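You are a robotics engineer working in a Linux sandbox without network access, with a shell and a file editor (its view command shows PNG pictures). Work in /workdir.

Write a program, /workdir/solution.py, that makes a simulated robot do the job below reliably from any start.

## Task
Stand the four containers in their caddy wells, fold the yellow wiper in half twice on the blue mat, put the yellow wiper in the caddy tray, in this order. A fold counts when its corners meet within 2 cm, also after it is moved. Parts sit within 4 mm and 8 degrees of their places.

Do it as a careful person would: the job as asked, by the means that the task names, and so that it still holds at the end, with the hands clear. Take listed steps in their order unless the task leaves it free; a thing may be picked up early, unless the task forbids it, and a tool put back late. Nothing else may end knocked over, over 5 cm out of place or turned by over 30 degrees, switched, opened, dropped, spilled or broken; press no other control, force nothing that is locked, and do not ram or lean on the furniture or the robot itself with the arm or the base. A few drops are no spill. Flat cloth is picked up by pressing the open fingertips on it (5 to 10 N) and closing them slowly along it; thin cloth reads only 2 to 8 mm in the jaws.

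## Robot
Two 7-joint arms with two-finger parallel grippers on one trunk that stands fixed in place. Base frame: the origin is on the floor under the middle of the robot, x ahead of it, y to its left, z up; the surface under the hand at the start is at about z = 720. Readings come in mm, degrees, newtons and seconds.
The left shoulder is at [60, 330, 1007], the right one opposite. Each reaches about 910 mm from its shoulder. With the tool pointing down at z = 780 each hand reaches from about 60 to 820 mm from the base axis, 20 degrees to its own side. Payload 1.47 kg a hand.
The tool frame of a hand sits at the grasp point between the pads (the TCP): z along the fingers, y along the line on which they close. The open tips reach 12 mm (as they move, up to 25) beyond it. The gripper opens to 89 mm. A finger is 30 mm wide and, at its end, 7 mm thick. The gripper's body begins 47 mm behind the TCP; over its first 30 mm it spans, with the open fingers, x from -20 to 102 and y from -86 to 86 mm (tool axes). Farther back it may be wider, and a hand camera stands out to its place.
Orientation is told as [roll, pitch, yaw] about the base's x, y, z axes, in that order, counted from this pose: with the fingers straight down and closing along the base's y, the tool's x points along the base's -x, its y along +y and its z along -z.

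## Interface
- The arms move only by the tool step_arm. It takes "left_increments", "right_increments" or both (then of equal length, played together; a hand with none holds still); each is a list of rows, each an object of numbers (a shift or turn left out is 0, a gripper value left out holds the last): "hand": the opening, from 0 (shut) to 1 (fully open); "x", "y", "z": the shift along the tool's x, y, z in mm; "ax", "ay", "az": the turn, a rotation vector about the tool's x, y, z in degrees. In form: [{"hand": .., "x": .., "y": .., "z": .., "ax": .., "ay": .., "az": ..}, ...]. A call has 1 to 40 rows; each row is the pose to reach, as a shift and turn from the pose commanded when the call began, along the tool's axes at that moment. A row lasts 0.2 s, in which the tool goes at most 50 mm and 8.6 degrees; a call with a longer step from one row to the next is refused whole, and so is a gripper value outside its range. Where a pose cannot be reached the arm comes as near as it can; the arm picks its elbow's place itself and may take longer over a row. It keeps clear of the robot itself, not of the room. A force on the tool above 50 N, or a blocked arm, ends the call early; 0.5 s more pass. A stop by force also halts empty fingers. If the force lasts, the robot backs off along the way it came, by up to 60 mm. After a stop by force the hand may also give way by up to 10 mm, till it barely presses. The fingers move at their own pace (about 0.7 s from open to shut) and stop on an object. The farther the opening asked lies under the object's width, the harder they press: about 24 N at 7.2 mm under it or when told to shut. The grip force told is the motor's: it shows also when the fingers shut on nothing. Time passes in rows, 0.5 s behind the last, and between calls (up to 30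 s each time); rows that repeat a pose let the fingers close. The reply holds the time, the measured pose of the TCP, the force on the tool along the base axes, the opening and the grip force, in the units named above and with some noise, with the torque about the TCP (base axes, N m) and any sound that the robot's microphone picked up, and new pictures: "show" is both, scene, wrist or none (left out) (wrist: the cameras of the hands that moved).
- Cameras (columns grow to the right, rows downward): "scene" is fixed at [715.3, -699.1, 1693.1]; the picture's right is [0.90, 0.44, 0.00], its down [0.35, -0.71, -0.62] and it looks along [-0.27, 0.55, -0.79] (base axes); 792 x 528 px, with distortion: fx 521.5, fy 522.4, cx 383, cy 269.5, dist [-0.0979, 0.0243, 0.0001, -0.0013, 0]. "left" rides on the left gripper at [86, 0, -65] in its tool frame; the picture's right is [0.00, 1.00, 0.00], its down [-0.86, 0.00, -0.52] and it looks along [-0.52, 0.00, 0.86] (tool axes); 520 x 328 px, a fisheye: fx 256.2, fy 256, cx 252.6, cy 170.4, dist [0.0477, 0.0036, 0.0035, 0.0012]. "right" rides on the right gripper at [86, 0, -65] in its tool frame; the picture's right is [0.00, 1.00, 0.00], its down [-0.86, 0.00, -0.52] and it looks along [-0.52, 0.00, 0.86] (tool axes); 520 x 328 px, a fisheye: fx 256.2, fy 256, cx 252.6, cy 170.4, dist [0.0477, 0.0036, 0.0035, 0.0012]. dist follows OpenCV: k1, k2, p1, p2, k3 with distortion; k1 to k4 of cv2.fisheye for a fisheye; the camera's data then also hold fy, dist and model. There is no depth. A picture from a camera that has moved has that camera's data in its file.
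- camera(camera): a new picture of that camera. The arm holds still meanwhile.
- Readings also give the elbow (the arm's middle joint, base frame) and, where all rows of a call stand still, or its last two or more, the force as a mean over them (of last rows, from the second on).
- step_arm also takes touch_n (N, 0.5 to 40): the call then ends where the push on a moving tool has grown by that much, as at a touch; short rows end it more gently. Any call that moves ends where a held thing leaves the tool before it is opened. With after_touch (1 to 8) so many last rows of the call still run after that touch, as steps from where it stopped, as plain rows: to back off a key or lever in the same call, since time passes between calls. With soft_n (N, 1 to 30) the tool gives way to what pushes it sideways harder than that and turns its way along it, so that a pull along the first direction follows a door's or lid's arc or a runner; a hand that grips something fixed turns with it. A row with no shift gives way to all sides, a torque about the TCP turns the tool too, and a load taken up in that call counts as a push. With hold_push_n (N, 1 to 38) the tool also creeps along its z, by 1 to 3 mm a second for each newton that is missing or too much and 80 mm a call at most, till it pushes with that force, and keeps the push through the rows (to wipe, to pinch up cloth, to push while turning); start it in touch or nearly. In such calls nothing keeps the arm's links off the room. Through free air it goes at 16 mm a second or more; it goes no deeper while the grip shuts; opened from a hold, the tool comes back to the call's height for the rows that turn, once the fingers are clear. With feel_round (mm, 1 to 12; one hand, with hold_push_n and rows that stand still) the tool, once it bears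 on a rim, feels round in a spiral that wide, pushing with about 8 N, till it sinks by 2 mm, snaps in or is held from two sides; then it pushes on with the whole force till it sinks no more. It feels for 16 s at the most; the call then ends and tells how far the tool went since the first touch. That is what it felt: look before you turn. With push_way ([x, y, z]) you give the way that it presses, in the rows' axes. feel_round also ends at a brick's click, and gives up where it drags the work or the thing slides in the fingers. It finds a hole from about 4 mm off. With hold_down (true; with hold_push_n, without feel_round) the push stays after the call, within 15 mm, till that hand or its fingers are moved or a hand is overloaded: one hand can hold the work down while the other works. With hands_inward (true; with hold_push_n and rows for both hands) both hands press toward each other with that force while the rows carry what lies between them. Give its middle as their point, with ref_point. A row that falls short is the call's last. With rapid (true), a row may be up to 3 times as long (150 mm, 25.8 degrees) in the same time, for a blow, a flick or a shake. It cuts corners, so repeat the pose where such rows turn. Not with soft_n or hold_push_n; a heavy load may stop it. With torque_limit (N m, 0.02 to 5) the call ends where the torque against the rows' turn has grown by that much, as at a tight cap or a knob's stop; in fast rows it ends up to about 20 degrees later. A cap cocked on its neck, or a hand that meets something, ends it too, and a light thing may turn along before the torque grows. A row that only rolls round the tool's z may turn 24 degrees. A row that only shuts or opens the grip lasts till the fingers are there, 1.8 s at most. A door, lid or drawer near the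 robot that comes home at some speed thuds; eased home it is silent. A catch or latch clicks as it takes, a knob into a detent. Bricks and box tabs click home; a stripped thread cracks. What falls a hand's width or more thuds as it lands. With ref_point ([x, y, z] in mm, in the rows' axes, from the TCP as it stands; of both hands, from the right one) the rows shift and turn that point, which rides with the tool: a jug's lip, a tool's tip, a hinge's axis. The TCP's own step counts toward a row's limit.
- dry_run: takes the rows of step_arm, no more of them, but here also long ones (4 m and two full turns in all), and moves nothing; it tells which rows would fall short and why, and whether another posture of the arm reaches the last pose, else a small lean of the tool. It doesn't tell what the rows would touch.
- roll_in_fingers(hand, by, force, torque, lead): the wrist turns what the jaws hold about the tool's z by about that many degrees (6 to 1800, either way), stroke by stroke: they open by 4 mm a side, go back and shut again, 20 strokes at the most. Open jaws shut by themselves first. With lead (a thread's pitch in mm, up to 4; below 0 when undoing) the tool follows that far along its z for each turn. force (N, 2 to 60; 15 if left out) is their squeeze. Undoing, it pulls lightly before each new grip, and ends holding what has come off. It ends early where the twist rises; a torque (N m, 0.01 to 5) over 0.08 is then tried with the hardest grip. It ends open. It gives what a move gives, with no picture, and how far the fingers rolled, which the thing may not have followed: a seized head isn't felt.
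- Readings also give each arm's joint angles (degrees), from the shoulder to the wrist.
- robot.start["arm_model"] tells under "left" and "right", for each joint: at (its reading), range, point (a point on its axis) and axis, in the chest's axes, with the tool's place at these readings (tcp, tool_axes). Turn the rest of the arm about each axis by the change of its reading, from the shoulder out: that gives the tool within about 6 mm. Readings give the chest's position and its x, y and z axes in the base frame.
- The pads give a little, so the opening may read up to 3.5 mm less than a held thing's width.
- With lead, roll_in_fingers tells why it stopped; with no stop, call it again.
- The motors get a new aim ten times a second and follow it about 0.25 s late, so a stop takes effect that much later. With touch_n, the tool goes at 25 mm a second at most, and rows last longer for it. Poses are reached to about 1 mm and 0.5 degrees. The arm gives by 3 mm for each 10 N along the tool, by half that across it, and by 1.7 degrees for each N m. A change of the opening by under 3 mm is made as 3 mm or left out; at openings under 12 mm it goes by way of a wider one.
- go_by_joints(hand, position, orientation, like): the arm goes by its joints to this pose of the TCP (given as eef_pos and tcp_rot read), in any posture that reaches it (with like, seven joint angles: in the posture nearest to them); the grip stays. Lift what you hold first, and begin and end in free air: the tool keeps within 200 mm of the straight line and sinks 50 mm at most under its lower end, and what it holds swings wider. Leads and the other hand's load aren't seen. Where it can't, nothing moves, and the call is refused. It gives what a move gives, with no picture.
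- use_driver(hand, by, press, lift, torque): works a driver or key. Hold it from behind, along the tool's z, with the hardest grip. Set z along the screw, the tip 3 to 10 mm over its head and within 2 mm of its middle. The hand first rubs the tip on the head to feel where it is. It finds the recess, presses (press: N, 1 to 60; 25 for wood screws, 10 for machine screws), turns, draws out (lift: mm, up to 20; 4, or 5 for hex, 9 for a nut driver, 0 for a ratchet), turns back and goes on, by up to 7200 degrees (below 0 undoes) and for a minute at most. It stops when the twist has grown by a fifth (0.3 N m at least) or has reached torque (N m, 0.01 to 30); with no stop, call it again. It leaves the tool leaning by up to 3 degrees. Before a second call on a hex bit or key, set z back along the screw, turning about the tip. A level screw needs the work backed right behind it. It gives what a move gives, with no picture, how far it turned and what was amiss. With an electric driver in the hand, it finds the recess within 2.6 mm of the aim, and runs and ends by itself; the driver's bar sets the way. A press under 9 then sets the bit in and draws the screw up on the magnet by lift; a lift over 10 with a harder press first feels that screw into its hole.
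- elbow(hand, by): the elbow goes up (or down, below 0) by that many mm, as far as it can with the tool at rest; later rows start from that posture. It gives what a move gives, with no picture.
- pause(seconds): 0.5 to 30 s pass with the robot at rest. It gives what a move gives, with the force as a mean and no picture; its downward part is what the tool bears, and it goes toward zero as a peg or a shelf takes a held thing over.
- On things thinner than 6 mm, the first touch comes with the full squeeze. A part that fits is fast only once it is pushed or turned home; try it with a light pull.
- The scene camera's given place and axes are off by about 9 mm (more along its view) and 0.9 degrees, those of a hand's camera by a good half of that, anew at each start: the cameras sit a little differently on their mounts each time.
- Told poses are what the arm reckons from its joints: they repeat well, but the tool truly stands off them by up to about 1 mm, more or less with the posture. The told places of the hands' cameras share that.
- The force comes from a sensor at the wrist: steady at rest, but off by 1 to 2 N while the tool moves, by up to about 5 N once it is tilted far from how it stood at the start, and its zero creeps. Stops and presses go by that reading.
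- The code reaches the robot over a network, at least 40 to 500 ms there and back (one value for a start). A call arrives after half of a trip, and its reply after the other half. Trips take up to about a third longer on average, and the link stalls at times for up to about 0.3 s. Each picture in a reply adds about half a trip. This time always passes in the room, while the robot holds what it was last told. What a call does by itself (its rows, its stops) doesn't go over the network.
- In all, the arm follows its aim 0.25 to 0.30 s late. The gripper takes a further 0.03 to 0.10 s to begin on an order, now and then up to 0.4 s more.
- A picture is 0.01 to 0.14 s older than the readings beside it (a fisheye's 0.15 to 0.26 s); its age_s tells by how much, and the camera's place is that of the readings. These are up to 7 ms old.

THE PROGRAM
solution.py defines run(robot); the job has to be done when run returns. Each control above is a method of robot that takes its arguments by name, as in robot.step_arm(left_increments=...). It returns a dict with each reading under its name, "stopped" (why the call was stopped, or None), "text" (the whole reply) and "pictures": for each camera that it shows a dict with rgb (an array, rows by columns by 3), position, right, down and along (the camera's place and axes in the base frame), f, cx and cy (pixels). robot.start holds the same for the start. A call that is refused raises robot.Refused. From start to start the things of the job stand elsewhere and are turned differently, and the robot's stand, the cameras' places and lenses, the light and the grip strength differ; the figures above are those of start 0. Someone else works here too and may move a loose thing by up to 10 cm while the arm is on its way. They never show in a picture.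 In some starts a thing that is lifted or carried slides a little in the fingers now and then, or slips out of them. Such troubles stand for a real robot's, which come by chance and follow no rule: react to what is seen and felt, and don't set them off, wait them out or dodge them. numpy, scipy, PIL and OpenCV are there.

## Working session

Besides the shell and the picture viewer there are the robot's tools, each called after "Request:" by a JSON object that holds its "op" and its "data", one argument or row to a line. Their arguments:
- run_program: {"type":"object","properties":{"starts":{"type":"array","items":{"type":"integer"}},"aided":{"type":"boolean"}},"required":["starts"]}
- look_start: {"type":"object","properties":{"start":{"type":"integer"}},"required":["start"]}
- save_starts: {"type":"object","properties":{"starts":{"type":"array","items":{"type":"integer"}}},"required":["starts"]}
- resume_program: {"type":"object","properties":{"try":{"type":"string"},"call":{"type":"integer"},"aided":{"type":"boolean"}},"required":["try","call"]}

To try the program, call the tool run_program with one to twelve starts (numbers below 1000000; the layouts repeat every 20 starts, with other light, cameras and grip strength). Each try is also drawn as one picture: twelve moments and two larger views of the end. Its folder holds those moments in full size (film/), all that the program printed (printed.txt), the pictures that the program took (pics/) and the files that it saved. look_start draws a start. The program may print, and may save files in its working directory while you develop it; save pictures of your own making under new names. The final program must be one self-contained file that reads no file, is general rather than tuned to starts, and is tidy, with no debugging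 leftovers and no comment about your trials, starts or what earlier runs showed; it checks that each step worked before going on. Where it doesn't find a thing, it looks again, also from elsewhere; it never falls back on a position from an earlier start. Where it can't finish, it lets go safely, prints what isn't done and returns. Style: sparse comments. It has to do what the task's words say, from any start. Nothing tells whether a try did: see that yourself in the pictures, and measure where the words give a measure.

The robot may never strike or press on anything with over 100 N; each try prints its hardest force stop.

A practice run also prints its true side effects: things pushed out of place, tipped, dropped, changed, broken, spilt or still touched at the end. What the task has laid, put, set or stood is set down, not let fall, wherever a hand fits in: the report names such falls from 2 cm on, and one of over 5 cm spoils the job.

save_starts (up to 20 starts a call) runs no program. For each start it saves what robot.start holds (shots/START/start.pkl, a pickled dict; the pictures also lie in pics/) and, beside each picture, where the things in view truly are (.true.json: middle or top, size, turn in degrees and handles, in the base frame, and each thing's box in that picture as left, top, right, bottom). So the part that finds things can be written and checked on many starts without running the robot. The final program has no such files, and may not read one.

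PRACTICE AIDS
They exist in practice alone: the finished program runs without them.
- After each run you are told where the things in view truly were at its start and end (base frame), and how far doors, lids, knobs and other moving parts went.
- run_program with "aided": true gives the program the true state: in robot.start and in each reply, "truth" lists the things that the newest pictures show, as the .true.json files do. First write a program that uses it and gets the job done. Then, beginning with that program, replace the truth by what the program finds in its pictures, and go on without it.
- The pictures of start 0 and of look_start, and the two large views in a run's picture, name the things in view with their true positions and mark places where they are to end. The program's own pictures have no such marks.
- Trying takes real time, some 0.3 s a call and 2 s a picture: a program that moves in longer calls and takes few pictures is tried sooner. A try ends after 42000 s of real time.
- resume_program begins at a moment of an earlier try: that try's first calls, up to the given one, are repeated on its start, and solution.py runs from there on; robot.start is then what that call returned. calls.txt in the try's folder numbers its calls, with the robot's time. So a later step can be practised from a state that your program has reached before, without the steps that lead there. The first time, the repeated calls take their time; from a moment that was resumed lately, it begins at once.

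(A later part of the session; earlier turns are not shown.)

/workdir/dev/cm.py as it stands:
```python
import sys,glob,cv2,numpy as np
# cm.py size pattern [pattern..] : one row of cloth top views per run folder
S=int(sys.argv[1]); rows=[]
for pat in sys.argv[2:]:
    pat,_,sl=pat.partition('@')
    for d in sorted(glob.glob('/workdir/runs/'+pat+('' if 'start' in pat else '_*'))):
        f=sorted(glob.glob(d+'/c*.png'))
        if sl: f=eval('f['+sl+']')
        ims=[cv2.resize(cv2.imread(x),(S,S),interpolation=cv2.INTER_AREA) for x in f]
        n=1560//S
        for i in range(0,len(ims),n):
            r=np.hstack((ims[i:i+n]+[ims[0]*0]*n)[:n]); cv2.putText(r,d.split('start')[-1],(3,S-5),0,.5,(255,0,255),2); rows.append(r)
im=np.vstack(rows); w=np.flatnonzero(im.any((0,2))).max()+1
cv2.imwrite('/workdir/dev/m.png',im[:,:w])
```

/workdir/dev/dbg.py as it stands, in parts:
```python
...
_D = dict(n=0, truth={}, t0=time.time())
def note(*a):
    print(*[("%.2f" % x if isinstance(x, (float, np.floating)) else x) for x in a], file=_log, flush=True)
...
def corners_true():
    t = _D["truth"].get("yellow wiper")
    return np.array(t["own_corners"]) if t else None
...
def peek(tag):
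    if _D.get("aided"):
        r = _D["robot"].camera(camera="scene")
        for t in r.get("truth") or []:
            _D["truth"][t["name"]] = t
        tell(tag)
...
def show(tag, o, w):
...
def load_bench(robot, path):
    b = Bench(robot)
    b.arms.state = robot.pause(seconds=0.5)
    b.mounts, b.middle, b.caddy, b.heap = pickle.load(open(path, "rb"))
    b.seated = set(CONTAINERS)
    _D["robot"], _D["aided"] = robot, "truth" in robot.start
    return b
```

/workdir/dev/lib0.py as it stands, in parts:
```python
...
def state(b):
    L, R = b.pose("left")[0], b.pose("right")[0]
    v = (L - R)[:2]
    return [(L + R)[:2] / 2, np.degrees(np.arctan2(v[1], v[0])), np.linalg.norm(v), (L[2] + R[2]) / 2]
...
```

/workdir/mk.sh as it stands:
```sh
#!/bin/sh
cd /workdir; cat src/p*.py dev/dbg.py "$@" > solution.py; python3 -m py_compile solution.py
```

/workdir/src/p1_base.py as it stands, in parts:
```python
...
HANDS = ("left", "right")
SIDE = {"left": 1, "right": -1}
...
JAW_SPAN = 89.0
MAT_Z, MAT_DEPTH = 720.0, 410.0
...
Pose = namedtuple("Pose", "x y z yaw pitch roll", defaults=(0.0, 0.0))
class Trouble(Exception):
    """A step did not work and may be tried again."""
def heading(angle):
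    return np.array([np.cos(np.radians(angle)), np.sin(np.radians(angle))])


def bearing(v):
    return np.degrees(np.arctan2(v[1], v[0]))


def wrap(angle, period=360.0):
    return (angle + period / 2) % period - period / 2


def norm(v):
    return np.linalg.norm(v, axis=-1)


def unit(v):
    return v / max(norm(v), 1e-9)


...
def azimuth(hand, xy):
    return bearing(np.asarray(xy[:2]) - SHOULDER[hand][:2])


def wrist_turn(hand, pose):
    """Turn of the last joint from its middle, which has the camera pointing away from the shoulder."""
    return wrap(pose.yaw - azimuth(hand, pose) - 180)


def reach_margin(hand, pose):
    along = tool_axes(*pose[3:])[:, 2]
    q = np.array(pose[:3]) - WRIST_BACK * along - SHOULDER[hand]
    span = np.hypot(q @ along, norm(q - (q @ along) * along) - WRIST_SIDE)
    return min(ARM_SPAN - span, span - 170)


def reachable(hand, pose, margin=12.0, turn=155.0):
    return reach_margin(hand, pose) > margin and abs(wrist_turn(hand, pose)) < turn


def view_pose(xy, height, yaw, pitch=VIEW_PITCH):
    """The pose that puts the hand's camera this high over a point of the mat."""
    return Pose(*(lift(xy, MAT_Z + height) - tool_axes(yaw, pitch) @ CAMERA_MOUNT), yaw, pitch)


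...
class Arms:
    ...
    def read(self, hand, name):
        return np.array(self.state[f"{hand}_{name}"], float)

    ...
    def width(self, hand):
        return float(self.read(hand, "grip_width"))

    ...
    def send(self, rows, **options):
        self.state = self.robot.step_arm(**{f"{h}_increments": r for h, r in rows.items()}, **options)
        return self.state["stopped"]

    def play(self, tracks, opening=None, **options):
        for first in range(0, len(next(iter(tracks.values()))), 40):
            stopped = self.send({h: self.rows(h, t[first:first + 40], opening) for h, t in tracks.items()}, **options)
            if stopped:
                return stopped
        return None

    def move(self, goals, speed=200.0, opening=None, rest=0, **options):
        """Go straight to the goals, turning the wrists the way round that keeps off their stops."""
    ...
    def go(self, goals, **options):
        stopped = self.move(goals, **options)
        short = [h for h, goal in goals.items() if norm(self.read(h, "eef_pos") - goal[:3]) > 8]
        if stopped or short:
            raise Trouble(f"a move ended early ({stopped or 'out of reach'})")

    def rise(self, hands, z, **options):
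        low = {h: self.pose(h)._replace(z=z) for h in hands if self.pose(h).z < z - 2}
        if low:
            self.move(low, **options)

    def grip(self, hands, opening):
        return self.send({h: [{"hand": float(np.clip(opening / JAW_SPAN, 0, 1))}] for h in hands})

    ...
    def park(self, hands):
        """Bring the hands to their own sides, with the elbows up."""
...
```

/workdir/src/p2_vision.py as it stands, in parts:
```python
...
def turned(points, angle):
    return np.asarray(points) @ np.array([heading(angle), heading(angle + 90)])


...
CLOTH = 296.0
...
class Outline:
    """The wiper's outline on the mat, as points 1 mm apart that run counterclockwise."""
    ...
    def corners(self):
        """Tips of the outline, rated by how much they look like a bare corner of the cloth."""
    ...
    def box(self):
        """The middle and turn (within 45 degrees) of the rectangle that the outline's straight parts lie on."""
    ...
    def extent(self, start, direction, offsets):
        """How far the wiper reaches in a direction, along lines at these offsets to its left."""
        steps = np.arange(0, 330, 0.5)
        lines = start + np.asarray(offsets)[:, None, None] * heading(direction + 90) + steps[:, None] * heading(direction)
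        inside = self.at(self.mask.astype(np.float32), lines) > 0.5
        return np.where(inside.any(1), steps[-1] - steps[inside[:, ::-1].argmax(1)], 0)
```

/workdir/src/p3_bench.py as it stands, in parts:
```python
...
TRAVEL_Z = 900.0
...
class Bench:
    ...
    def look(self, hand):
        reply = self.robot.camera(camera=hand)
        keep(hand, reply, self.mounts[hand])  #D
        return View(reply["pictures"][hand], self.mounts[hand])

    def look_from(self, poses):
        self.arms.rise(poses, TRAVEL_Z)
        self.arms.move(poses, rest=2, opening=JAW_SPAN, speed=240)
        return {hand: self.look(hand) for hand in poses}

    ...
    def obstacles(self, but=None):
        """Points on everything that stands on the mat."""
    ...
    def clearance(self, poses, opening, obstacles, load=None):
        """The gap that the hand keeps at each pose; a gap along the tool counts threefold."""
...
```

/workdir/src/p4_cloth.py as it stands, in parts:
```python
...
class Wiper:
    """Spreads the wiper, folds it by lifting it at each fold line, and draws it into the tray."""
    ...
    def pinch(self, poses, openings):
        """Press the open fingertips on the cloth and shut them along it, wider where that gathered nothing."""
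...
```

```bash
cd /workdir && cat runs/029_start6/log.txt | cut -c1-200
```

```text
  T start [[516, -130, 721], [278, -126, 725], [541, -94, 721], [537, 138, 721]] sides [238, 265, 232, 269] diag [44, 370] 0.47 wall 5
pinch 44 3 2.50 z 745.30 [-0.3 -0.1  3.1] -> 747.30 [ 0.1 -0.1  3.4] width 3.60
  T lifted [[529, -106, 795], [391, -190, 721], [536, -105, 823], [567, 55, 721]] sides [178, 197, 192, 181] diag [29, 302] 0.31 wall 80
  T released [[535, -110, 721], [398, -192, 725], [541, -88, 727], [571, 65, 721]] sides [160, 177, 156, 179] diag [24, 310] 0.36 wall 102
pinch 44 3 1.50 z 747.00 [ 0.3 -0.4  2.9] -> 747.80 [ 0.2 -0.1  2.9] width 3.60
  T lifted [[539, -98, 795], [425, -191, 721], [541, -93, 822], [569, 47, 721]] sides [165, 182, 175, 166] diag [28, 278] 0.29 wall 145
  T released [[533, -114, 721], [419, -198, 725], [543, -95, 725], [567, 58, 721]] sides [142, 161, 155, 175] diag [22, 296] 0.34 wall 172
pinch 44 2 0 z 748.70 [0.4 0.2 1.8] -> 751.10 [0.4 0.  3. ] width 10.40
  T lifted [[511, -121, 768], [463, -185, 721], [556, -84, 729], [563, 51, 721]] sides [93, 138, 135, 186] diag [70, 256] 0.30 wall 216
  T released [[507, -118, 721], [440, -210, 721], [554, -97, 725], [555, 49, 721]] sides [114, 161, 146, 174] diag [52, 283] 0.31 wall 238
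  T v1 end [[507, -118, 721], [440, -210, 721], [554, -97, 725], [555, 49, 721]] sides [114, 161, 146, 174] diag [52, 283] 0.31 wall 242
  T v2 end [[507, -118, 721], [440, -210, 721], [554, -97, 725], [555, 49, 721]] sides [114, 161, 146, 174] diag [52, 283] 0.31 wall 244
```

```bash
cd /workdir && cat > dev/m3.py <<'E'
def run(robot):
    b = load_bench(robot, "/workdir/runs/022_start6/bench.pkl")
    w = Wiper(b); arms = b.arms
    arms.park(["right"])
    pose = Pose(522, 112, 750, 90)
    w.pinch({"left": pose}, (44, 53))
    x, y = 430, -90
    arms.go({"left": pose._replace(z=900.0)}, speed=140)
    for yaw in (180, 270, 30, 135):
        arms.move({"right": Pose(380, -450, 1000, 180)}, speed=240)
        for p in (Pose(x, y + 150, 1130, yaw), Pose(x, y, 1130, yaw), Pose(x, y + 20, 1090, yaw), Pose(x, y + 400, 790, yaw)):
            arms.go({"left": p}, speed=160)
            if p.y == y: peek("hang")
        w.spot = np.array([x, y + 150])
        w.look("yaw%d" % yaw, ["right"])
E
./mk.sh dev/m3.py
```

```text
(no output)
```

Request:
{"op": "resume_program", "data": {
  "try": "022_start6",
  "call": 145,
  "aided": true
}}

```text
start 6: the program ran to its end; ended at 368 s after 47 calls; force stops 0; side effects: wk wiper is still touched; picture: runs/030_start6/film.png
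truly, at the start (base frame, mm): rinse bottle middle [402.0, 107.0, 790.0], turned -30.0 degrees; swab canister middle [481.0, 242.0, 773.0], turned 169.0 degrees; duster can middle [234.0, 170.0, 782.0], turned 155.0 degrees; lens fluid vial middle [296.0, 182.0, 764.0], turned -133.0 degrees; yellow wiper middle [373.0, -86.0, 734.0], its own corners [[412.0, -49.0, 721.0], [462.0, -110.0, 733.0], [278.0, -150.0, 721.0], [330.0, -8.0, 721.0]], 30% lying open; blue mat top [430.0, -80.0, 720.0], turned -90.0 degrees; caddy tray top [370.0, -390.0, 724.0], turned -90.0 degrees; wipe-down caddy middle [406.0, -390.0, 737.0], turned -90.0 degrees; laser line leaflet middle [741.0, -100.0, 853.0], turned 90.0 degrees
truly, at the end (base frame, mm): rinse bottle middle [511.0, -308.0, 794.0], turned -30.0 degrees; swab canister middle [510.0, -487.0, 777.0], turned 169.0 degrees; duster can middle [511.0, -428.0, 786.0], turned 155.0 degrees; lens fluid vial middle [511.0, -372.0, 768.0], turned -63.0 degrees; yellow wiper middle [427.0, 153.0, 737.0], its own corners [[466.0, 136.0, 723.0], [348.0, -20.0, 721.0], [375.0, 152.0, 725.0], [412.0, 330.0, 755.0]], 46% lying open; blue mat top [430.0, -80.0, 720.0], turned -90.0 degrees; caddy tray top [370.0, -391.0, 724.0], turned -90.0 degrees
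```

```bash
cd /workdir && cat runs/030_start6/log.txt | cut -c1-200; python3 dev/cm.py 260 030
```

```text
  pinch 44 {'left': (2.5, 26.6, 747.0)}
  T hang [[468, -68, 874], [454, -162, 758], [398, -89, 860], [403, -81, 1095]] sides [150, 137, 235, 231] diag [74, 350] 0.15 wall 71
  T v1 yaw180 [[483, 176, 721], [421, -30, 721], [387, 91, 721], [402, 316, 755]] sides [215, 126, 228, 165] diag [128, 348] 0.40 wall 119
  T v2 yaw180 [[483, 176, 721], [421, -30, 721], [387, 91, 721], [402, 316, 755]] sides [215, 126, 228, 165] diag [128, 348] 0.40 wall 130
  T hang [[421, -54, 878], [492, -90, 757], [421, -124, 861], [421, -119, 1096]] sides [145, 130, 235, 227] diag [72, 348] 0.15 wall 174
  T v3 yaw270 [[399, 271, 734], [517, 17, 724], [338, 113, 721], [421, 284, 760]] sides [280, 203, 194, 36] diag [170, 286] 0.48 wall 224
  T v4 yaw270 [[399, 271, 734], [517, 17, 724], [338, 113, 721], [421, 283, 760]] sides [280, 203, 193, 36] diag [170, 285] 0.47 wall 235
  T hang [[425, -105, 878], [386, -63, 758], [460, -67, 860], [455, -87, 1097]] sides [133, 126, 238, 222] diag [55, 347] 0.15 wall 301
  T v5 yaw30 [[434, 87, 736], [375, 18, 726], [516, 106, 721], [457, 313, 758]] sides [91, 166, 218, 228] diag [85, 308] 0.44 wall 345
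  T v6 yaw30 [[434, 87, 736], [375, 18, 726], [516, 106, 721], [457, 313, 758]] sides [91, 166, 218, 228] diag [85, 308] 0.44 wall 355
  T hang [[466, -92, 878], [404, -149, 760], [399, -44, 864], [415, -67, 1096]] sides [145, 148, 234, 225] diag [84, 346] 0.16 wall 405
  T v7 yaw135 [[466, 136, 723], [348, -20, 721], [375, 152, 725], [412, 330, 755]] sides [196, 174, 184, 204] diag [92, 357] 0.46 wall 449
  T v8 yaw135 [[466, 136, 723], [348, -20, 721], [375, 152, 725], [412, 330, 755]] sides [196, 174, 184, 204] diag [92, 357] 0.46 wall 460
```

View /workdir/dev/m.png

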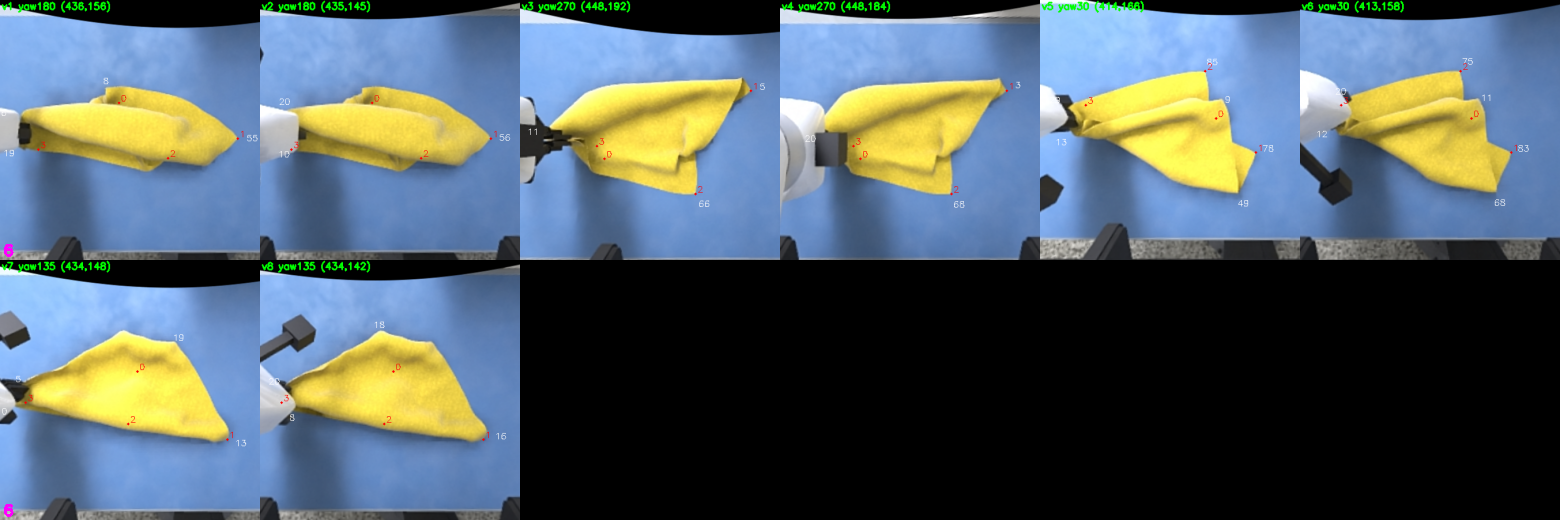

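```bash
cd /workdir && cat > src/p4_cloth.py <<'E'


# ---------------------------------------------------------------- the wiper

PINCH_OPENINGS, PINCH_BACK, PINCH_IN = (44.0, 53.0, 62.0), 27.0, 14.0
ONE_LAYER = 3.3
TOUCH_Z = 750.0
LAY_YAWS = (90, 270, 30, 180, 135, 225)

# Two hands on a line that runs from the right to the left one. `left` and `right` are their yaws counted from that
# line, so that 0 and 180 have the cameras face each other; `lean` tips the fingers across the line.
Pair = namedtuple("Pair", "x y line gap z left right lean", defaults=(0.0, 180.0, 0.0))


def pair_poses(pair):
    poses = {}
    for hand in HANDS:
        turn = getattr(pair, hand)
        spot = np.array(pair[:2]) + SIDE[hand] * pair.gap / 2 * heading(pair.line)
        poses[hand] = Pose(*spot, pair.z, pair.line + turn, 0.0, -pair.lean * np.cos(np.radians(turn)))
    return poses


def shifted(pair, ahead, **changes):
    """The pair, moved across its line."""
    x, y = np.array(pair[:2]) + ahead * heading(pair.line - 90)
    return pair._replace(x=x, y=y, **changes)


class Wiper:
    """Looks at the wiper and handles it with one hand or both."""

    def __init__(self, bench):
        self.bench, self.arms = bench, bench.arms
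        self.spot = bench.heap.mean(0) if len(bench.heap) else np.array([bench.middle, 0.0])
        self.near_edge = bench.middle - MAT_DEPTH / 2
        self.lane = max(0.0, bench.caddy[1] + 340)
        bench.heap = np.zeros((0, 2))

    def look(self, tag="", hands=HANDS, height=400):
        """The wiper's outline, from over its middle."""
        for attempt in range(4):
            options = [(h, view_pose(self.spot, height + 15 * attempt, yaw)) for h in hands for yaw in (180, 150, 210)]
            hand, pose = max(options, key=lambda o: min(reach_margin(*o), 40) - 0.1 * abs(o[1].yaw - 180) - SIDE[o[0]])
            self.make_room([h for h in hands if h != hand], self.spot[1])
            outline = Outline(self.bench.look_from({hand: pose})[hand], self.spot, self.near_edge)
            shift, self.spot = norm(outline.middle - self.spot), outline.middle
            show(tag, outline, self)  #D
            if outline.whole and shift < 90:
                break
        return outline

    def make_room(self, hands, y):
        """Take these hands well to their own sides of y."""
        aside = {h: self.arms.pose(h)._replace(x=400, y=y + 350 * SIDE[h], z=980, pitch=0, roll=0) for h in hands
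                 if SIDE[h] * (self.arms.pose(h).y - y) < 330}
        self.arms.rise(aside, TRAVEL_Z)
        if aside:
            self.arms.move({h: p._replace(yaw=azimuth(h, p) + 180 + np.clip(wrist_turn(h, p), -110, 110))
                            for h, p in aside.items()}, speed=240)

    def held(self, hand):
        return 0.9 < self.arms.width(hand) < 30

    def can_pinch(self, hand, pose):
        bench = self.bench
        return (reachable(hand, pose) and reachable(hand, pose._replace(z=880.0)) and pose.x > self.near_edge + 10
                and bench.clearance([pose], PINCH_OPENINGS[0], bench.obstacles())[0] > 5)

    def pinch(self, poses, openings=PINCH_OPENINGS):
        """Press the open fingertips on the cloth and shut them along it, wider where that gathered nothing."""
        arms = self.arms
        arms.rise(poses, 880.0)
        arms.go({h: p._replace(z=880.0) for h, p in poses.items()}, opening=openings[0], speed=240)
        for opening in openings:
            arms.go({h: p._replace(z=775.0) for h, p in poses.items()}, opening=opening)
            arms.move({h: p._replace(z=TOUCH_Z + 2) for h, p in poses.items()}, speed=80)
            ramp = [opening] * 4 + list(np.arange(opening - 9, 13, -9)) + [0.0]
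            arms.send({h: [{"hand": float(w / JAW_SPAN)} for w in ramp] for h in poses}, hold_push_n=7)
            note("  pinch", opening, {h: (arms.width(h), float(arms.read(h, "gripper_force")), float(arms.pose(h).z)) for h in poses})  #D
            poses = {h: p for h, p in poses.items() if not self.held(h)}
            if not poses:
                return
        raise Trouble("the fingers gathered no cloth")

    def release(self, hands, opening=40.0):
        self.arms.grip(hands, opening)
        self.arms.rise(hands, 860.0)

    def let_go(self):
        """Draw whatever is still held down onto the mat and open the hands."""
        arms = self.arms
        holding = [h for h in HANDS if self.held(h)]
        free = [h for h in HANDS if h not in holding]
        if free:
            self.release(free)
        if holding:
            poses = {h: arms.pose(h) for h in holding}
            middle = np.mean([p[:3] for p in poses.values()], 0)
            shift = np.array([min(self.bench.middle, 540), self.lane + 120]) - middle[:2]
            shift = shift * min(1, (middle[2] - TOUCH_Z) / max(norm(shift), 1))
            self.make_room(free, middle[1] + shift[1] / 2)
            arms.move({h: Pose(*(p[:2] + shift), TOUCH_Z + 10, p.yaw) for h, p in poses.items()}, speed=110)
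            self.spot = middle[:2] + shift / 2
            self.release(holding, 49)

    def pair(self):
        left, right = (self.arms.pose(h) for h in HANDS)
        middle, across = (np.array(left[:3]) + right[:3]) / 2, np.array(left[:2]) - right[:2]
        line = wrap(bearing(across) - 90) + 90
        return Pair(*middle[:2], line, norm(across), middle[2], left.yaw - line, right.yaw - line)

    def sweep(self, pairs, speed=110.0):
        """Move both hands through these places, holding the wiper."""
        tracks = {h: [] for h in HANDS}
        for a, b in zip(np.array(pairs), np.array(pairs[1:])):
            way = Pair(*(b - a))
            turn = max(abs(way.line + way.left), abs(way.line + way.right), abs(way.line)) + abs(way.lean)
            steps = int(np.ceil(max(norm([way.x, way.y, way.gap, way.z]) / (0.2 * speed), turn / 6, 1)))
            for share in np.linspace(0, 1, steps + 1)[1:]:
                for hand, pose in pair_poses(Pair(*(a + (b - a) * share))).items():
                    tracks[hand].append(pose)
        stopped = self.arms.play(tracks)
        if stopped or not all(self.held(h) for h in HANDS):
            raise Trouble(f"the wiper slipped out ({stopped})")
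        if any(norm(self.arms.read(h, "eef_pos") - tracks[h][-1][:3]) > 10 for h in HANDS):
            raise Trouble("the hands fell short")

    def leaned(self, pair):
        """The pair, with the fingers leaned outward as far as the arms need to reach it."""
        for lean in (0, 10, 20, 30):
            if all(reachable(h, p, 15, 175) for h, p in pair_poses(pair._replace(lean=lean)).items()):
                break
        return pair._replace(lean=lean)


class Spreading:
    """Lays the wiper out flat: one hand finds a corner, the other a neighbouring one, and both draw it onto the mat."""

    def __init__(self, wiper):
        self.wiper, self.arms, self.bench = wiper, wiper.arms, wiper.bench
        self.lay_yaws = itertools.cycle(LAY_YAWS)
        self.last_held = None
        self.last_area = 0.0

    def stretch(self, pair):
        """Draw the hands apart till the cloth between them is taut."""
        def pull():
            return (self.arms.read("right", "force") - self.arms.read("left", "force"))[:2] @ heading(pair.line) / 2
        slack = pull()
        while pull() - slack < 0.9 and pair.gap < 385:
            wider = pair._replace(gap=pair.gap + (12 if pair.gap < 240 or pair.gap > 290 else 6))
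            self.wiper.sweep([pair, wider], 50)
            pair = wider
        note("  stretch", pair.gap, pull(), slack)  #D
        return pair._replace(gap=pair.gap - 4)

    def hang_and_lay(self, way):
        """Let the wiper hang taut from both hands, then draw it onto the mat, this way along x."""
        wiper, arms = self.wiper, self.arms
        centre = min(self.bench.middle - 10, wiper.near_edge + 175)
        arms.move({h: arms.pose(h)._replace(z=800.0) for h in HANDS}, speed=100)
        start = wiper.pair()
        hang = Pair(np.clip(start.x, 330, 520), wiper.lane, 90, np.clip(start.gap - 4, 228, 250), 1055,
                    180 * (start.left > 90))
        wiper.sweep([start, start._replace(z=900.0, gap=hang.gap), hang], 140)
        hang = self.stretch(hang)
        peek("hang")  #D
        top = wiper.leaned(hang._replace(x=centre - way * 185, z=1030))
        low = hang._replace(x=centre + way * 105, z=775)
        wiper.sweep([hang, top, shifted(low, -way * 22), low, shifted(low, -way * 5, z=TOUCH_Z)])
        arms.send({h: [{"hand": 0.0}] * 4 for h in HANDS}, hold_push_n=3)
        rows, shares = {}, np.linspace(0, 1, 7)[1:]
        for hand in HANDS:
            here = arms.pose(hand)
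            rows[hand] = arms.rows(hand, [here._replace(x=here.x + way * 26 * s) for s in shares])
            for row, share in zip(rows[hand], shares):
                row["hand"] = float(max(0.15, 0.55 * share))
        arms.send(rows, hold_push_n=3)
        arms.rise(HANDS, 860.0)
        wiper.spot = np.array([centre, wiper.lane])

    @staticmethod
    def corner_pose(corner, toward):
        """The pinch at a corner that gathers a pleat along the edge which leads in this direction."""
        k = np.argmax(corner.legs @ toward)
        along = corner.legs[k]
        inward = heading(bearing(along) + (90, -90)[k])
        slant = corner.legs[1 - k] @ along / max(corner.legs[1 - k] @ inward, 0.4)
        spot = corner.tip + PINCH_BACK * inward + (PINCH_IN + PINCH_BACK * np.clip(slant, 0, 1)) * along
        return Pose(*spot, TOUCH_Z, bearing(along) + 180)

    def edge_pinches(self, outline):
        """The best pinches at both ends of one edge, with the way along x that their tips will point."""
        best = None
        for left, right in itertools.permutations(outline.corners()[:6], 2):
            span = left.tip - right.tip
            k = np.argmax(right.legs @ span)
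            aligned = min(right.legs[k] @ unit(span), -left.legs[1 - k] @ unit(span))
            poses = {"left": self.corner_pose(left, -span), "right": self.corner_pose(right, span)}
            score = min(left.quality, right.quality, 0.6) - max(abs(norm(span) - CLOTH) - 5, 0) / 100 - 5 * (1 - aligned)
            if score > 0.15 and norm(span) > 255 and abs(wrap(bearing(span) - 90)) < 100:
                score += 0.3 * unit(span)[1]
                if self.last_held is not None:
                    score += norm((left.tip + right.tip) / 2 - self.last_held) / 1500
                if all(self.wiper.can_pinch(h, p) for h, p in poses.items()) and (best is None or score > best[0]):
                    best = score, poses, (1, -1)[k]
        note("  edge", best and (round(best[0], 2), best[2]))  #D
        return best and best[1:]

    def take_corner(self, outline):
        """Pinch the cleanest corner with the left hand, rather not the one that it held last."""
        wiper = self.wiper
        options = [(c.quality, self.corner_pose(c, leg)) for c in outline.corners() for leg in c.legs]
        options = [(q + (0 if self.last_held is None else norm(p[:2] - self.last_held) / 600)
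                    - abs(wrist_turn("left", p)) / 5000, p) for q, p in options if wiper.can_pinch("left", p)]
        if not options:
            raise Trouble("no corner of the wiper can be taken")
        quality, pose = max(options, key=lambda o: o[0])
        note("  single", quality, np.array(pose))  #D
        wiper.make_room(["right"], min(pose.y, -100))
        wiper.pinch({"left": pose})
        self.arms.go({"left": pose._replace(z=900.0)}, speed=140)

    def draw_out(self, yaw):
        """Let the wiper hang from the left hand and draw it out to the left; gives the place of the held corner."""
        wiper = self.wiper
        x, y = min(self.bench.middle - 10, 535), max(-100, self.bench.caddy[1] + 160)
        top = Pose(min(x, 470), y + 10, 1115, yaw)
        wiper.make_room(["right"], y)
        for pose in (top, top._replace(y=y + 25, z=1085), Pose(x, y + 230, 925, yaw), Pose(x, y + 390, 790, yaw)):
            self.arms.go({"left": pose}, speed=150)
        if not wiper.held("left"):
            raise Trouble("the wiper slipped out")
        wiper.spot = np.array([x, y + 170])
        return np.array([x, y + 390])

    def neighbour(self, outline, held):
        """The pinch at a bare corner whose edge leads to the held one, with the way that its tip will point."""
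        best = None
        for corner in outline.corners():
            span = held - corner.tip
            k = np.argmax(corner.legs @ span)
            score = corner.quality - 2 * max(0.93 - corner.legs[k] @ unit(span), 0)
            pose = self.corner_pose(corner, span)
            if 170 < norm(span) < 285 and score > (best[0] if best else 0.4) and self.wiper.can_pinch("right", pose):
                best = score, pose, (1, -1)[k]
        note("  neighbour", best and (round(best[0], 2), np.array(best[1]), best[2]))  #D
        return best and best[1:]

    def by_one_corner(self, outline):
        wiper, arms = self.wiper, self.arms
        self.take_corner(outline)
        for _ in range(3 if arms.width("left") < ONE_LAYER else 1):
            held = self.draw_out(next(self.lay_yaws))
            found = self.neighbour(wiper.look("kite", ["right"]), held)
            if found:
                pose, way = found
                if norm(pose[:2] - held) < 225:
                    arms.move({"left": arms.pose("left")._replace(yaw=max(arms.pose("left").yaw, 230))})
                wiper.pinch({"right": pose})
                if arms.width("right") < ONE_LAYER:
                    return self.hang_and_lay(way)
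                wiper.release(["right"])
        arms.move({"left": arms.pose("left")._replace(z=TOUCH_Z + 2)})
        wiper.release(["left"], 49)

    def step(self, outline):
        """One round of spreading; where the last one left a hem as it was, the wiper is laid on its other face."""
        pinches = self.edge_pinches(outline)
        stuck = pinches and abs(outline.area - self.last_area) < 0.02 * CLOTH ** 2
        self.last_area = outline.area if pinches and not stuck else 0.0
        note("  area", outline.area / CLOTH ** 2, "stuck" if stuck else "")  #D
        if pinches:
            self.wiper.pinch(pinches[0])
            self.hang_and_lay(-pinches[1] if stuck else pinches[1])
        else:
            self.by_one_corner(outline)
        self.last_held = np.array(self.wiper.pair()[:2] if self.arms.pose("right").z < 870 else self.arms.pose("left")[:2])


class Folding:
    """Folds the wiper in half by lifting it at both ends of the fold line and laying the halves down together."""

    def __init__(self, wiper):
        self.wiper, self.arms, self.bench = wiper, wiper.arms, wiper.bench

    @staticmethod
    def square(outline):
        """The corners of the wiper if it lies flat: far right, far left, near left and near right."""
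        tips = np.array([c.tip for c in outline.corners()[:4] if c.quality > 0.3])
        if len(tips) < 4:
            return None
        tips = tips[np.argsort(wrap(bearing((tips - tips.mean(0)).T) - 90))]
        sides = norm(tips - np.roll(tips, -1, 0))
        note("  square", tips.round().tolist(), sides, norm(tips[:2] - tips[2:]), outline.area / CLOTH ** 2)  #D
        return tips if np.all(np.abs(sides - CLOTH + 1) < 9) and outline.area > 0.95 * CLOTH ** 2 else None

    def fold(self, take, way, goal, opening=49.0, back=0.0, run=165.0, end_z=754.0, release=35.0):
        """Pinch along the pair's line and lay both halves down so that the fold ends at the goal."""
        wiper = self.wiper
        wiper.pinch(pair_poses(take), (opening, opening + 9))
        hang = take._replace(z=TOUCH_Z + CLOTH / 2 + 5)
        wiper.sweep([take, hang], 80)
        peek("fold hang")  #D
        top = shifted(goal, -way * run, z=hang.z)
        wiper.sweep([hang, top, goal._replace(z=end_z)], 80)
        peek("fold laid")  #D
        wiper.release(HANDS, release)
        wiper.spot = np.array(shifted(goal, -way * CLOTH / 4)[:2])

    def first(self, tips, way=1, shift=0.0, **options):
        left, right = (tips[1] + tips[2]) / 2, (tips[0] + tips[3]) / 2
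        take = shifted(Pair(*(left + right) / 2, bearing(left - right), norm(left - right) - 2 * PINCH_IN, TOUCH_Z), shift)
        centre = max(450, self.wiper.near_edge + 105)
        self.fold(take, way, take._replace(x=centre + way * 62, y=self.wiper.lane, line=90), **options)

    def strip(self, outline):
        """The middle, direction, length and width of the folded wiper."""
        middle, turn = outline.box()
        reach = np.array([np.median(outline.extent(middle, turn + a, np.linspace(-50, 50, 11))) for a in (0, 90, 180, 270)])
        middle = middle + turned((reach[:2] - reach[2:]) / 2, turn)
        note("  strip", middle, turn, reach[:2] + reach[2:])  #D
        return middle, turn, reach[:2] + reach[2:]

    def second(self, outline, shift=0.0, **options):
        middle, turn, size = self.strip(outline)
        take = shifted(Pair(*middle, turn, max(size[0] - 2 * PINCH_IN, 120), TOUCH_Z, 180, 0), shift)
        self.fold(take, 1, take._replace(y=max(-40, self.bench.caddy[1] + 230), line=0), **options)
E
cat >> dev/dbg.py <<'E'
def pairs_true(tag):
    C = corners_true()
    if C is not None:
        note("  P", tag, {"%d%d" % (i, j): (C[i] - C[j]).astype(int).tolist() for i in range(4) for j in range(i) if norm(C[i] - C[j]) < 70})
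E
cat > dev/m3.py <<'E'
def run(robot):
    b = load_bench(robot, "/workdir/runs/022_start4/bench.pkl")
    w = Wiper(b); f = Folding(w); w.spot = np.array([440., 100.])
    tips = f.square(w.look("flat"))
    f.first(tips)
    o = w.look("once", height=300); pairs_true("once")
    f.second(o)
    o = w.look("twice", height=250); pairs_true("twice"); f.strip(o)
E
./mk.sh dev/m3.py; tail -1 runs/022_start4/calls.txt
```

```text
198 364.9 s camera
```

Request:
{"op": "resume_program", "data": {
  "try": "022_start4",
  "call": 198,
  "aided": true
}}

```text
start 4: the program crashed; ended at 425 s after 26 calls; force stops 0; side effects: wk wiper is still touched; picture: runs/031_start4/film.png
truly, at the start (base frame, mm): rinse bottle middle [343.0, 574.0, 790.0], turned -36.0 degrees; swab canister middle [376.0, 434.0, 773.0], turned 156.0 degrees; duster can middle [426.0, 246.0, 782.0], turned -12.0 degrees; lens fluid vial middle [636.0, 189.0, 764.0], turned 6.0 degrees; yellow wiper middle [407.0, 59.0, 734.0], its own corners [[439.0, 111.0, 721.0], [511.0, 81.0, 739.0], [327.0, -43.0, 721.0], [357.0, 141.0, 721.0]], 33% lying open; blue mat top [480.0, 70.0, 720.0], turned -90.0 degrees; caddy tray top [420.0, -240.0, 724.0], turned -90.0 degrees; wipe-down caddy middle [456.0, -240.0, 737.0], turned -90.0 degrees; laser line leaflet middle [791.0, 50.0, 853.0], turned 90.0 degrees
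truly, at the end (base frame, mm): rinse bottle middle [561.0, -158.0, 794.0], turned -37.0 degrees; swab canister middle [560.0, -335.0, 777.0], turned 156.0 degrees; duster can middle [561.0, -276.0, 786.0], turned -11.0 degrees; lens fluid vial middle [560.0, -220.0, 768.0], turned 7.0 degrees; yellow wiper middle [457.0, 110.0, 811.0], its own corners [[409.0, 89.0, 727.0], [390.0, 89.0, 741.0], [392.0, 105.0, 740.0], [418.0, 111.0, 726.0]], 8% lying open; blue mat top [480.0, 70.0, 720.0], turned -90.0 degrees; caddy tray top [420.0, -240.0, 724.0], turned -90.0 degrees; laser line leaflet middle [791.0, 50.0, 853.0], turned 90.0 degrees; wipe-down caddy middle [456.0, -240.0, 737.0], turned -90.0 degrees
Traceback (most recent call last):
  File "solution.py", line 1497, in run
    f.second(o)
    ~~~~~~~~^^^
  File "solution.py", line 1430, in second
    self.fold(take, 1, take._replace(y=max(-40, self.bench.caddy[1] + 230), line=0), **options)
    ~~~~~~~~~^^^^^^^^^^^^^^^^^^^^^^^^^^^^^^^^^^^^^^^^^^^^^^^^^^^^^^^^^^^^^^^^^^^^^^^^^^^^^^^^^^
  File "solution.py", line 1408, in fold
    wiper.sweep([hang, top, goal._replace(z=end_z)], 80)
    ~~~~~~~~~~~^^^^^^^^^^^^^^^^^^^^^^^^^^^^^^^^^^^^^^^^^
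  File "solution.py", line 1228, in sweep
    raise Trouble("the hands fell short")
<run_path>.Trouble: the hands fell short
```

```bash
cd /workdir && cat runs/031_start4/log.txt | cut -c1-200; python3 dev/cm.py 450 031
```

```text
  T v1 flat [[588, -48, 721], [291, -47, 722], [291, 250, 721], [584, 245, 723]] sides [297, 297, 293, 293] diag [421, 414] 1.00 wall 675
  square [[587.0, -46.0], [584.0, 244.0], [291.0, 248.0], [293.0, -45.0]] [289.8 292.3 293.  293.8] [416.6 409.9] 0.98
  pinch 49.00 {'left': (2.3, 24.1, 746.0), 'right': (2.9, 3.6, 746.3)}
  T fold hang [[441, -49, 739], [437, -46, 741], [433, 251, 742], [441, 245, 742]] sides [5, 297, 10, 294] diag [300, 291] 0.08 wall 734
  T fold laid [[395, -50, 730], [378, -46, 728], [380, 252, 721], [388, 245, 721]] sides [18, 298, 11, 295] diag [303, 291] 0.49 wall 760
  T v2 once [[393, -50, 728], [377, -45, 725], [379, 252, 721], [388, 245, 721]] sides [17, 297, 11, 295] diag [302, 290] 0.49 wall 774
  P once {'10': [-16, 5, -3], '32': [9, -7, 0]}
  strip [452.7 100.4] 0.05 [148.5 297.5]
  pinch 49.00 {'left': (3.5, 4.7, 747.4), 'right': (2.9, 7.9, 747.3)}
  T fold hang [[401, 88, 727], [385, 88, 741], [390, 97, 740], [411, 108, 726]] sides [21, 10, 28, 22] diag [19, 36] 0.08 wall 867
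```

View /workdir/dev/m.png

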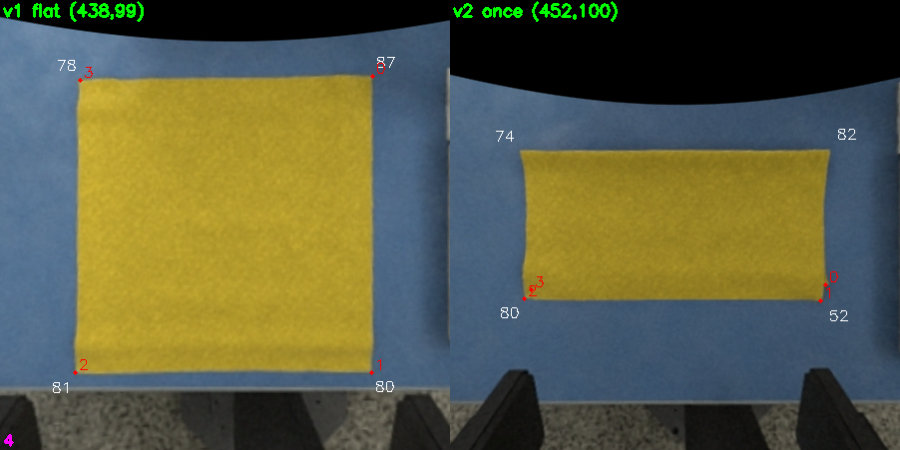

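```bash
cd /workdir && cat >> dev/dbg.py <<'E'
def dump(arms, tag=""):
    note("  DUMP", tag, arms.state["stopped"], [l for l in arms.state["text"].split("\n") if not l.startswith(("left_", "right_", "chest", "t:", "left joints", "right joints"))])
    for h in HANDS:
        note("    ", h, np.array(arms.pose(h)), arms.read(h, "joint angles"), arms.read(h, "elbow"), arms.width(h))
E
cat > dev/m3.py <<'E'
def run(robot):
    b = load_bench(robot, "/workdir/runs/022_start4/bench.pkl")
    w = Wiper(b); f = Folding(w); w.spot = np.array([440., 100.])
    tips = f.square(w.look("flat"))
    f.first(tips, shift=-6)
    o = w.look("once", height=300); pairs_true("once")
    try:
        f.second(o)
    except Trouble as t:
        dump(b.arms, t)
        return
    o = w.look("twice", height=250); pairs_true("twice"); f.strip(o)
E
./mk.sh dev/m3.py
```

```text
(no output)
```

Request:
{"op": "resume_program", "data": {
  "try": "022_start4",
  "call": 198,
  "aided": true
}}

```text
start 4: the program ran to its end; ended at 445 s after 37 calls; force stops 0; side effects: none; picture: runs/032_start4/film.png
truly, at the start (base frame, mm): rinse bottle middle [343.0, 574.0, 790.0], turned -36.0 degrees; swab canister middle [376.0, 434.0, 773.0], turned 156.0 degrees; duster can middle [426.0, 246.0, 782.0], turned -12.0 degrees; lens fluid vial middle [636.0, 189.0, 764.0], turned 6.0 degrees; yellow wiper middle [407.0, 59.0, 734.0], its own corners [[439.0, 111.0, 721.0], [511.0, 81.0, 739.0], [327.0, -43.0, 721.0], [357.0, 141.0, 721.0]], 33% lying open; blue mat top [480.0, 70.0, 720.0], turned -90.0 degrees; caddy tray top [420.0, -240.0, 724.0], turned -90.0 degrees; wipe-down caddy middle [456.0, -240.0, 737.0], turned -90.0 degrees; laser line leaflet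 middle [791.0, 50.0, 853.0], turned 90.0 degrees
truly, at the end (base frame, mm): rinse bottle middle [561.0, -158.0, 794.0], turned -37.0 degrees; swab canister middle [560.0, -335.0, 777.0], turned 156.0 degrees; duster can middle [561.0, -276.0, 786.0], turned -11.0 degrees; lens fluid vial middle [560.0, -220.0, 768.0], turned 7.0 degrees; yellow wiper middle [471.0, 48.0, 730.0], its own corners [[457.0, 102.0, 721.0], [399.0, 74.0, 721.0], [399.0, 127.0, 723.0], [413.0, 121.0, 721.0]], 28% lying open; blue mat top [480.0, 70.0, 720.0], turned -90.0 degrees; caddy tray top [420.0, -240.0, 724.0], turned -90.0 degrees; wipe-down caddy middle [456.0, -240.0, 737.0], turned -90.0 degrees; laser line leaflet middle [791.0, 50.0, 853.0], turned 90.0 degrees
```

```bash
cd /workdir && cat runs/032_start4/log.txt | cut -c1-500
```

```text
  T v1 flat [[588, -48, 721], [291, -47, 722], [291, 250, 721], [584, 245, 723]] sides [297, 297, 293, 293] diag [421, 414] 1.00 wall 4
  square [[588.0, -47.0], [583.0, 243.0], [292.0, 248.0], [293.0, -45.0]] [290.1 291.8 292.7 295. ] [418. 409.] 0.98
  pinch 49.00 {'left': (3.2, 2.9, 746.0), 'right': (3.2, 6.3, 746.5)}
  T fold hang [[445, -62, 744], [440, -46, 755], [440, 251, 757], [459, 233, 730]] sides [20, 297, 38, 296] diag [313, 281] 0.10 wall 67
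  T fold laid [[390, -63, 722], [394, -46, 724], [396, 252, 721], [369, 234, 721]] sides [18, 298, 32, 298] diag [315, 281] 0.51 wall 98
  T v2 once [[390, -62, 722], [394, -46, 724], [396, 252, 721], [369, 234, 721]] sides [17, 298, 32, 297] diag [314, 281] 0.54 wall 114
  P once {'10': [4, 16, 2], '32': [-27, -18, 0]}
  strip [453.6  97.8] 2.51 [149.5 305.5]
  pinch 49.00 {'left': (4.9, 3.7, 747.5), 'right': (9.9, 23.1, 747.5)}
  T fold hang [[455, 55, 721], [400, 70, 756], [400, 121, 741], [406, 119, 722]] sides [67, 53, 20, 81] diag [88, 60] 0.12 wall 198
  T fold laid [[458, 100, 723], [399, 73, 721], [401, 124, 722], [416, 118, 721]] sides [65, 51, 16, 46] diag [62, 48] 0.25 wall 234
  T v3 twice [[457, 102, 721], [399, 74, 721], [399, 127, 723], [413, 121, 721]] sides [64, 53, 15, 48] diag [63, 49] 0.28 wall 255
  T v4 twice [[457, 102, 721], [399, 74, 721], [399, 127, 723], [413, 121, 721]] sides [64, 53, 15, 48] diag [63, 49] 0.28 wall 258
  P twice {'10': [-58, -28, 0], '20': [-58, 25, 2], '21': [0, 53, 2], '30': [-44, 19, 0], '31': [14, 47, 0], '32': [14, -6, -2]}
  strip [473.1  49.9] -5.58 [162.5 158.5]
```

View /workdir/runs/032_start4/film.png

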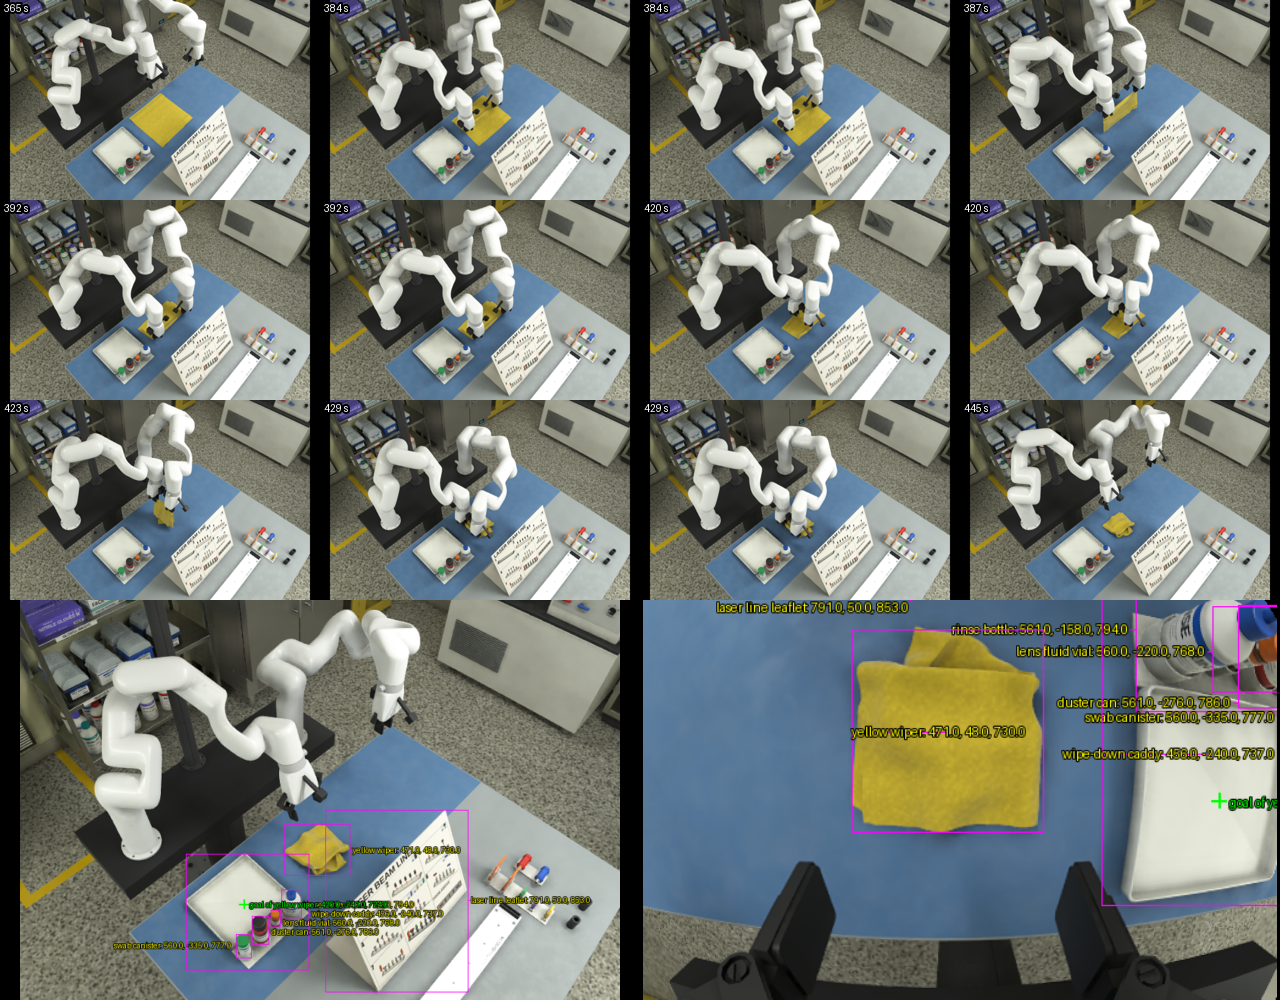

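```bash
cd /workdir && cat > dev/x2.py <<'E'
def spread_release(w, opening):
    arms = w.arms
    arms.send({h: [{"hand": 0.0}] * 4 for h in HANDS}, hold_push_n=3)
    arms.send({h: [{"hand": float(x / 89)} for x in np.linspace(14, opening, 5)] for h in HANDS}, hold_push_n=3)
    arms.rise(HANDS, 800)
def probe(w, opening, shift, pics=False):
    arms = w.arms
    C = corners_true()[:, :2]
    tips = C[np.argsort(wrap(bearing((C - C.mean(0)).T) - 90))]
    left, right = (tips[1] + tips[2]) / 2, (tips[0] + tips[3]) / 2
    take = shifted(Pair(*(left + right) / 2, bearing(left - right), norm(left - right) - 2 * PINCH_IN, TOUCH_Z), shift)
    poses = pair_poses(take)
    if arms.pose("left").z > 850: arms.go({h: p._replace(z=880.0) for h, p in poses.items()}, opening=opening, speed=240)
    arms.go({h: p._replace(z=775.0) for h, p in poses.items()}, opening=opening)
    arms.move({h: p._replace(z=TOUCH_Z + 2) for h, p in poses.items()}, speed=80)
    ramp = [opening] * 4 + list(np.arange(opening - 9, 13, -9)) + [0.0]
    arms.send({h: [{"hand": float(x / JAW_SPAN)} for x in ramp] for h in poses}, hold_push_n=7)
    ws = [arms.width(h) for h in HANDS]
    arms.go(pair_poses(take._replace(z=785)), speed=80, rest=2)
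    if pics:
        for h in HANDS: w.bench.look(h)
    r = w.bench.robot.camera(camera="scene")
    for t in r["truth"]: _D["truth"][t["name"]] = t
    D = corners_true()[:, :2]
    D = D[np.argsort(wrap(bearing((D - D.mean(0)).T) - 90))]
    a = (D - take[:2]) @ heading(take.line - 90)
    note("probe", opening, shift, "widths", ws, "len", norm(tips[1] - tips[2]), norm(tips[0] - tips[3]), "left", a[1], a[2], "diff", a[1] + a[2], "right", a[0], a[3], "diff", a[0] + a[3])
    arms.go(poses, speed=80)
    spread_release(w, 55)
    peek("after")
E
cat > dev/m3.py <<'E'
def run(robot):
    b = load_bench(robot, "/workdir/runs/022_start4/bench.pkl")
    w = Wiper(b); f = Folding(w); w.spot = np.array([440., 100.])
    peek("start")
    probe(w, 44, 0, True)
    for o, s in ((44, 4), (44, -4), (38, 0), (50, 0), (44, 8), (56, 0)):
        probe(w, o, s)
    w.look("end")
E
./mk.sh dev/x2.py dev/m3.py
```

```text
(no output)
```

Request:
{"op": "resume_program", "data": {
  "try": "022_start4",
  "call": 198,
  "aided": true
}}

```text
start 4: the program ran to its end; ended at 496 s after 80 calls; force stops 0; side effects: none; picture: runs/033_start4/film.png
truly, at the start (base frame, mm): rinse bottle middle [343.0, 574.0, 790.0], turned -36.0 degrees; swab canister middle [376.0, 434.0, 773.0], turned 156.0 degrees; duster can middle [426.0, 246.0, 782.0], turned -12.0 degrees; lens fluid vial middle [636.0, 189.0, 764.0], turned 6.0 degrees; yellow wiper middle [407.0, 59.0, 734.0], its own corners [[439.0, 111.0, 721.0], [511.0, 81.0, 739.0], [327.0, -43.0, 721.0], [357.0, 141.0, 721.0]], 33% lying open; blue mat top [480.0, 70.0, 720.0], turned -90.0 degrees; caddy tray top [420.0, -240.0, 724.0], turned -90.0 degrees; wipe-down caddy middle [456.0, -240.0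, 737.0], turned -90.0 degrees; laser line leaflet middle [791.0, 50.0, 853.0], turned 90.0 degrees
truly, at the end (base frame, mm): rinse bottle middle [561.0, -158.0, 794.0], turned -37.0 degrees; swab canister middle [560.0, -335.0, 777.0], turned 156.0 degrees; duster can middle [561.0, -276.0, 786.0], turned -11.0 degrees; lens fluid vial middle [560.0, -220.0, 768.0], turned 7.0 degrees; yellow wiper middle [410.0, 110.0, 724.0], its own corners [[527.0, -29.0, 721.0], [292.0, -27.0, 722.0], [315.0, 262.0, 721.0], [499.0, 258.0, 721.0]], 71% lying open; blue mat top [480.0, 70.0, 720.0], turned -90.0 degrees; caddy tray top [420.0, -240.0, 724.0], turned -90.0 degrees
```

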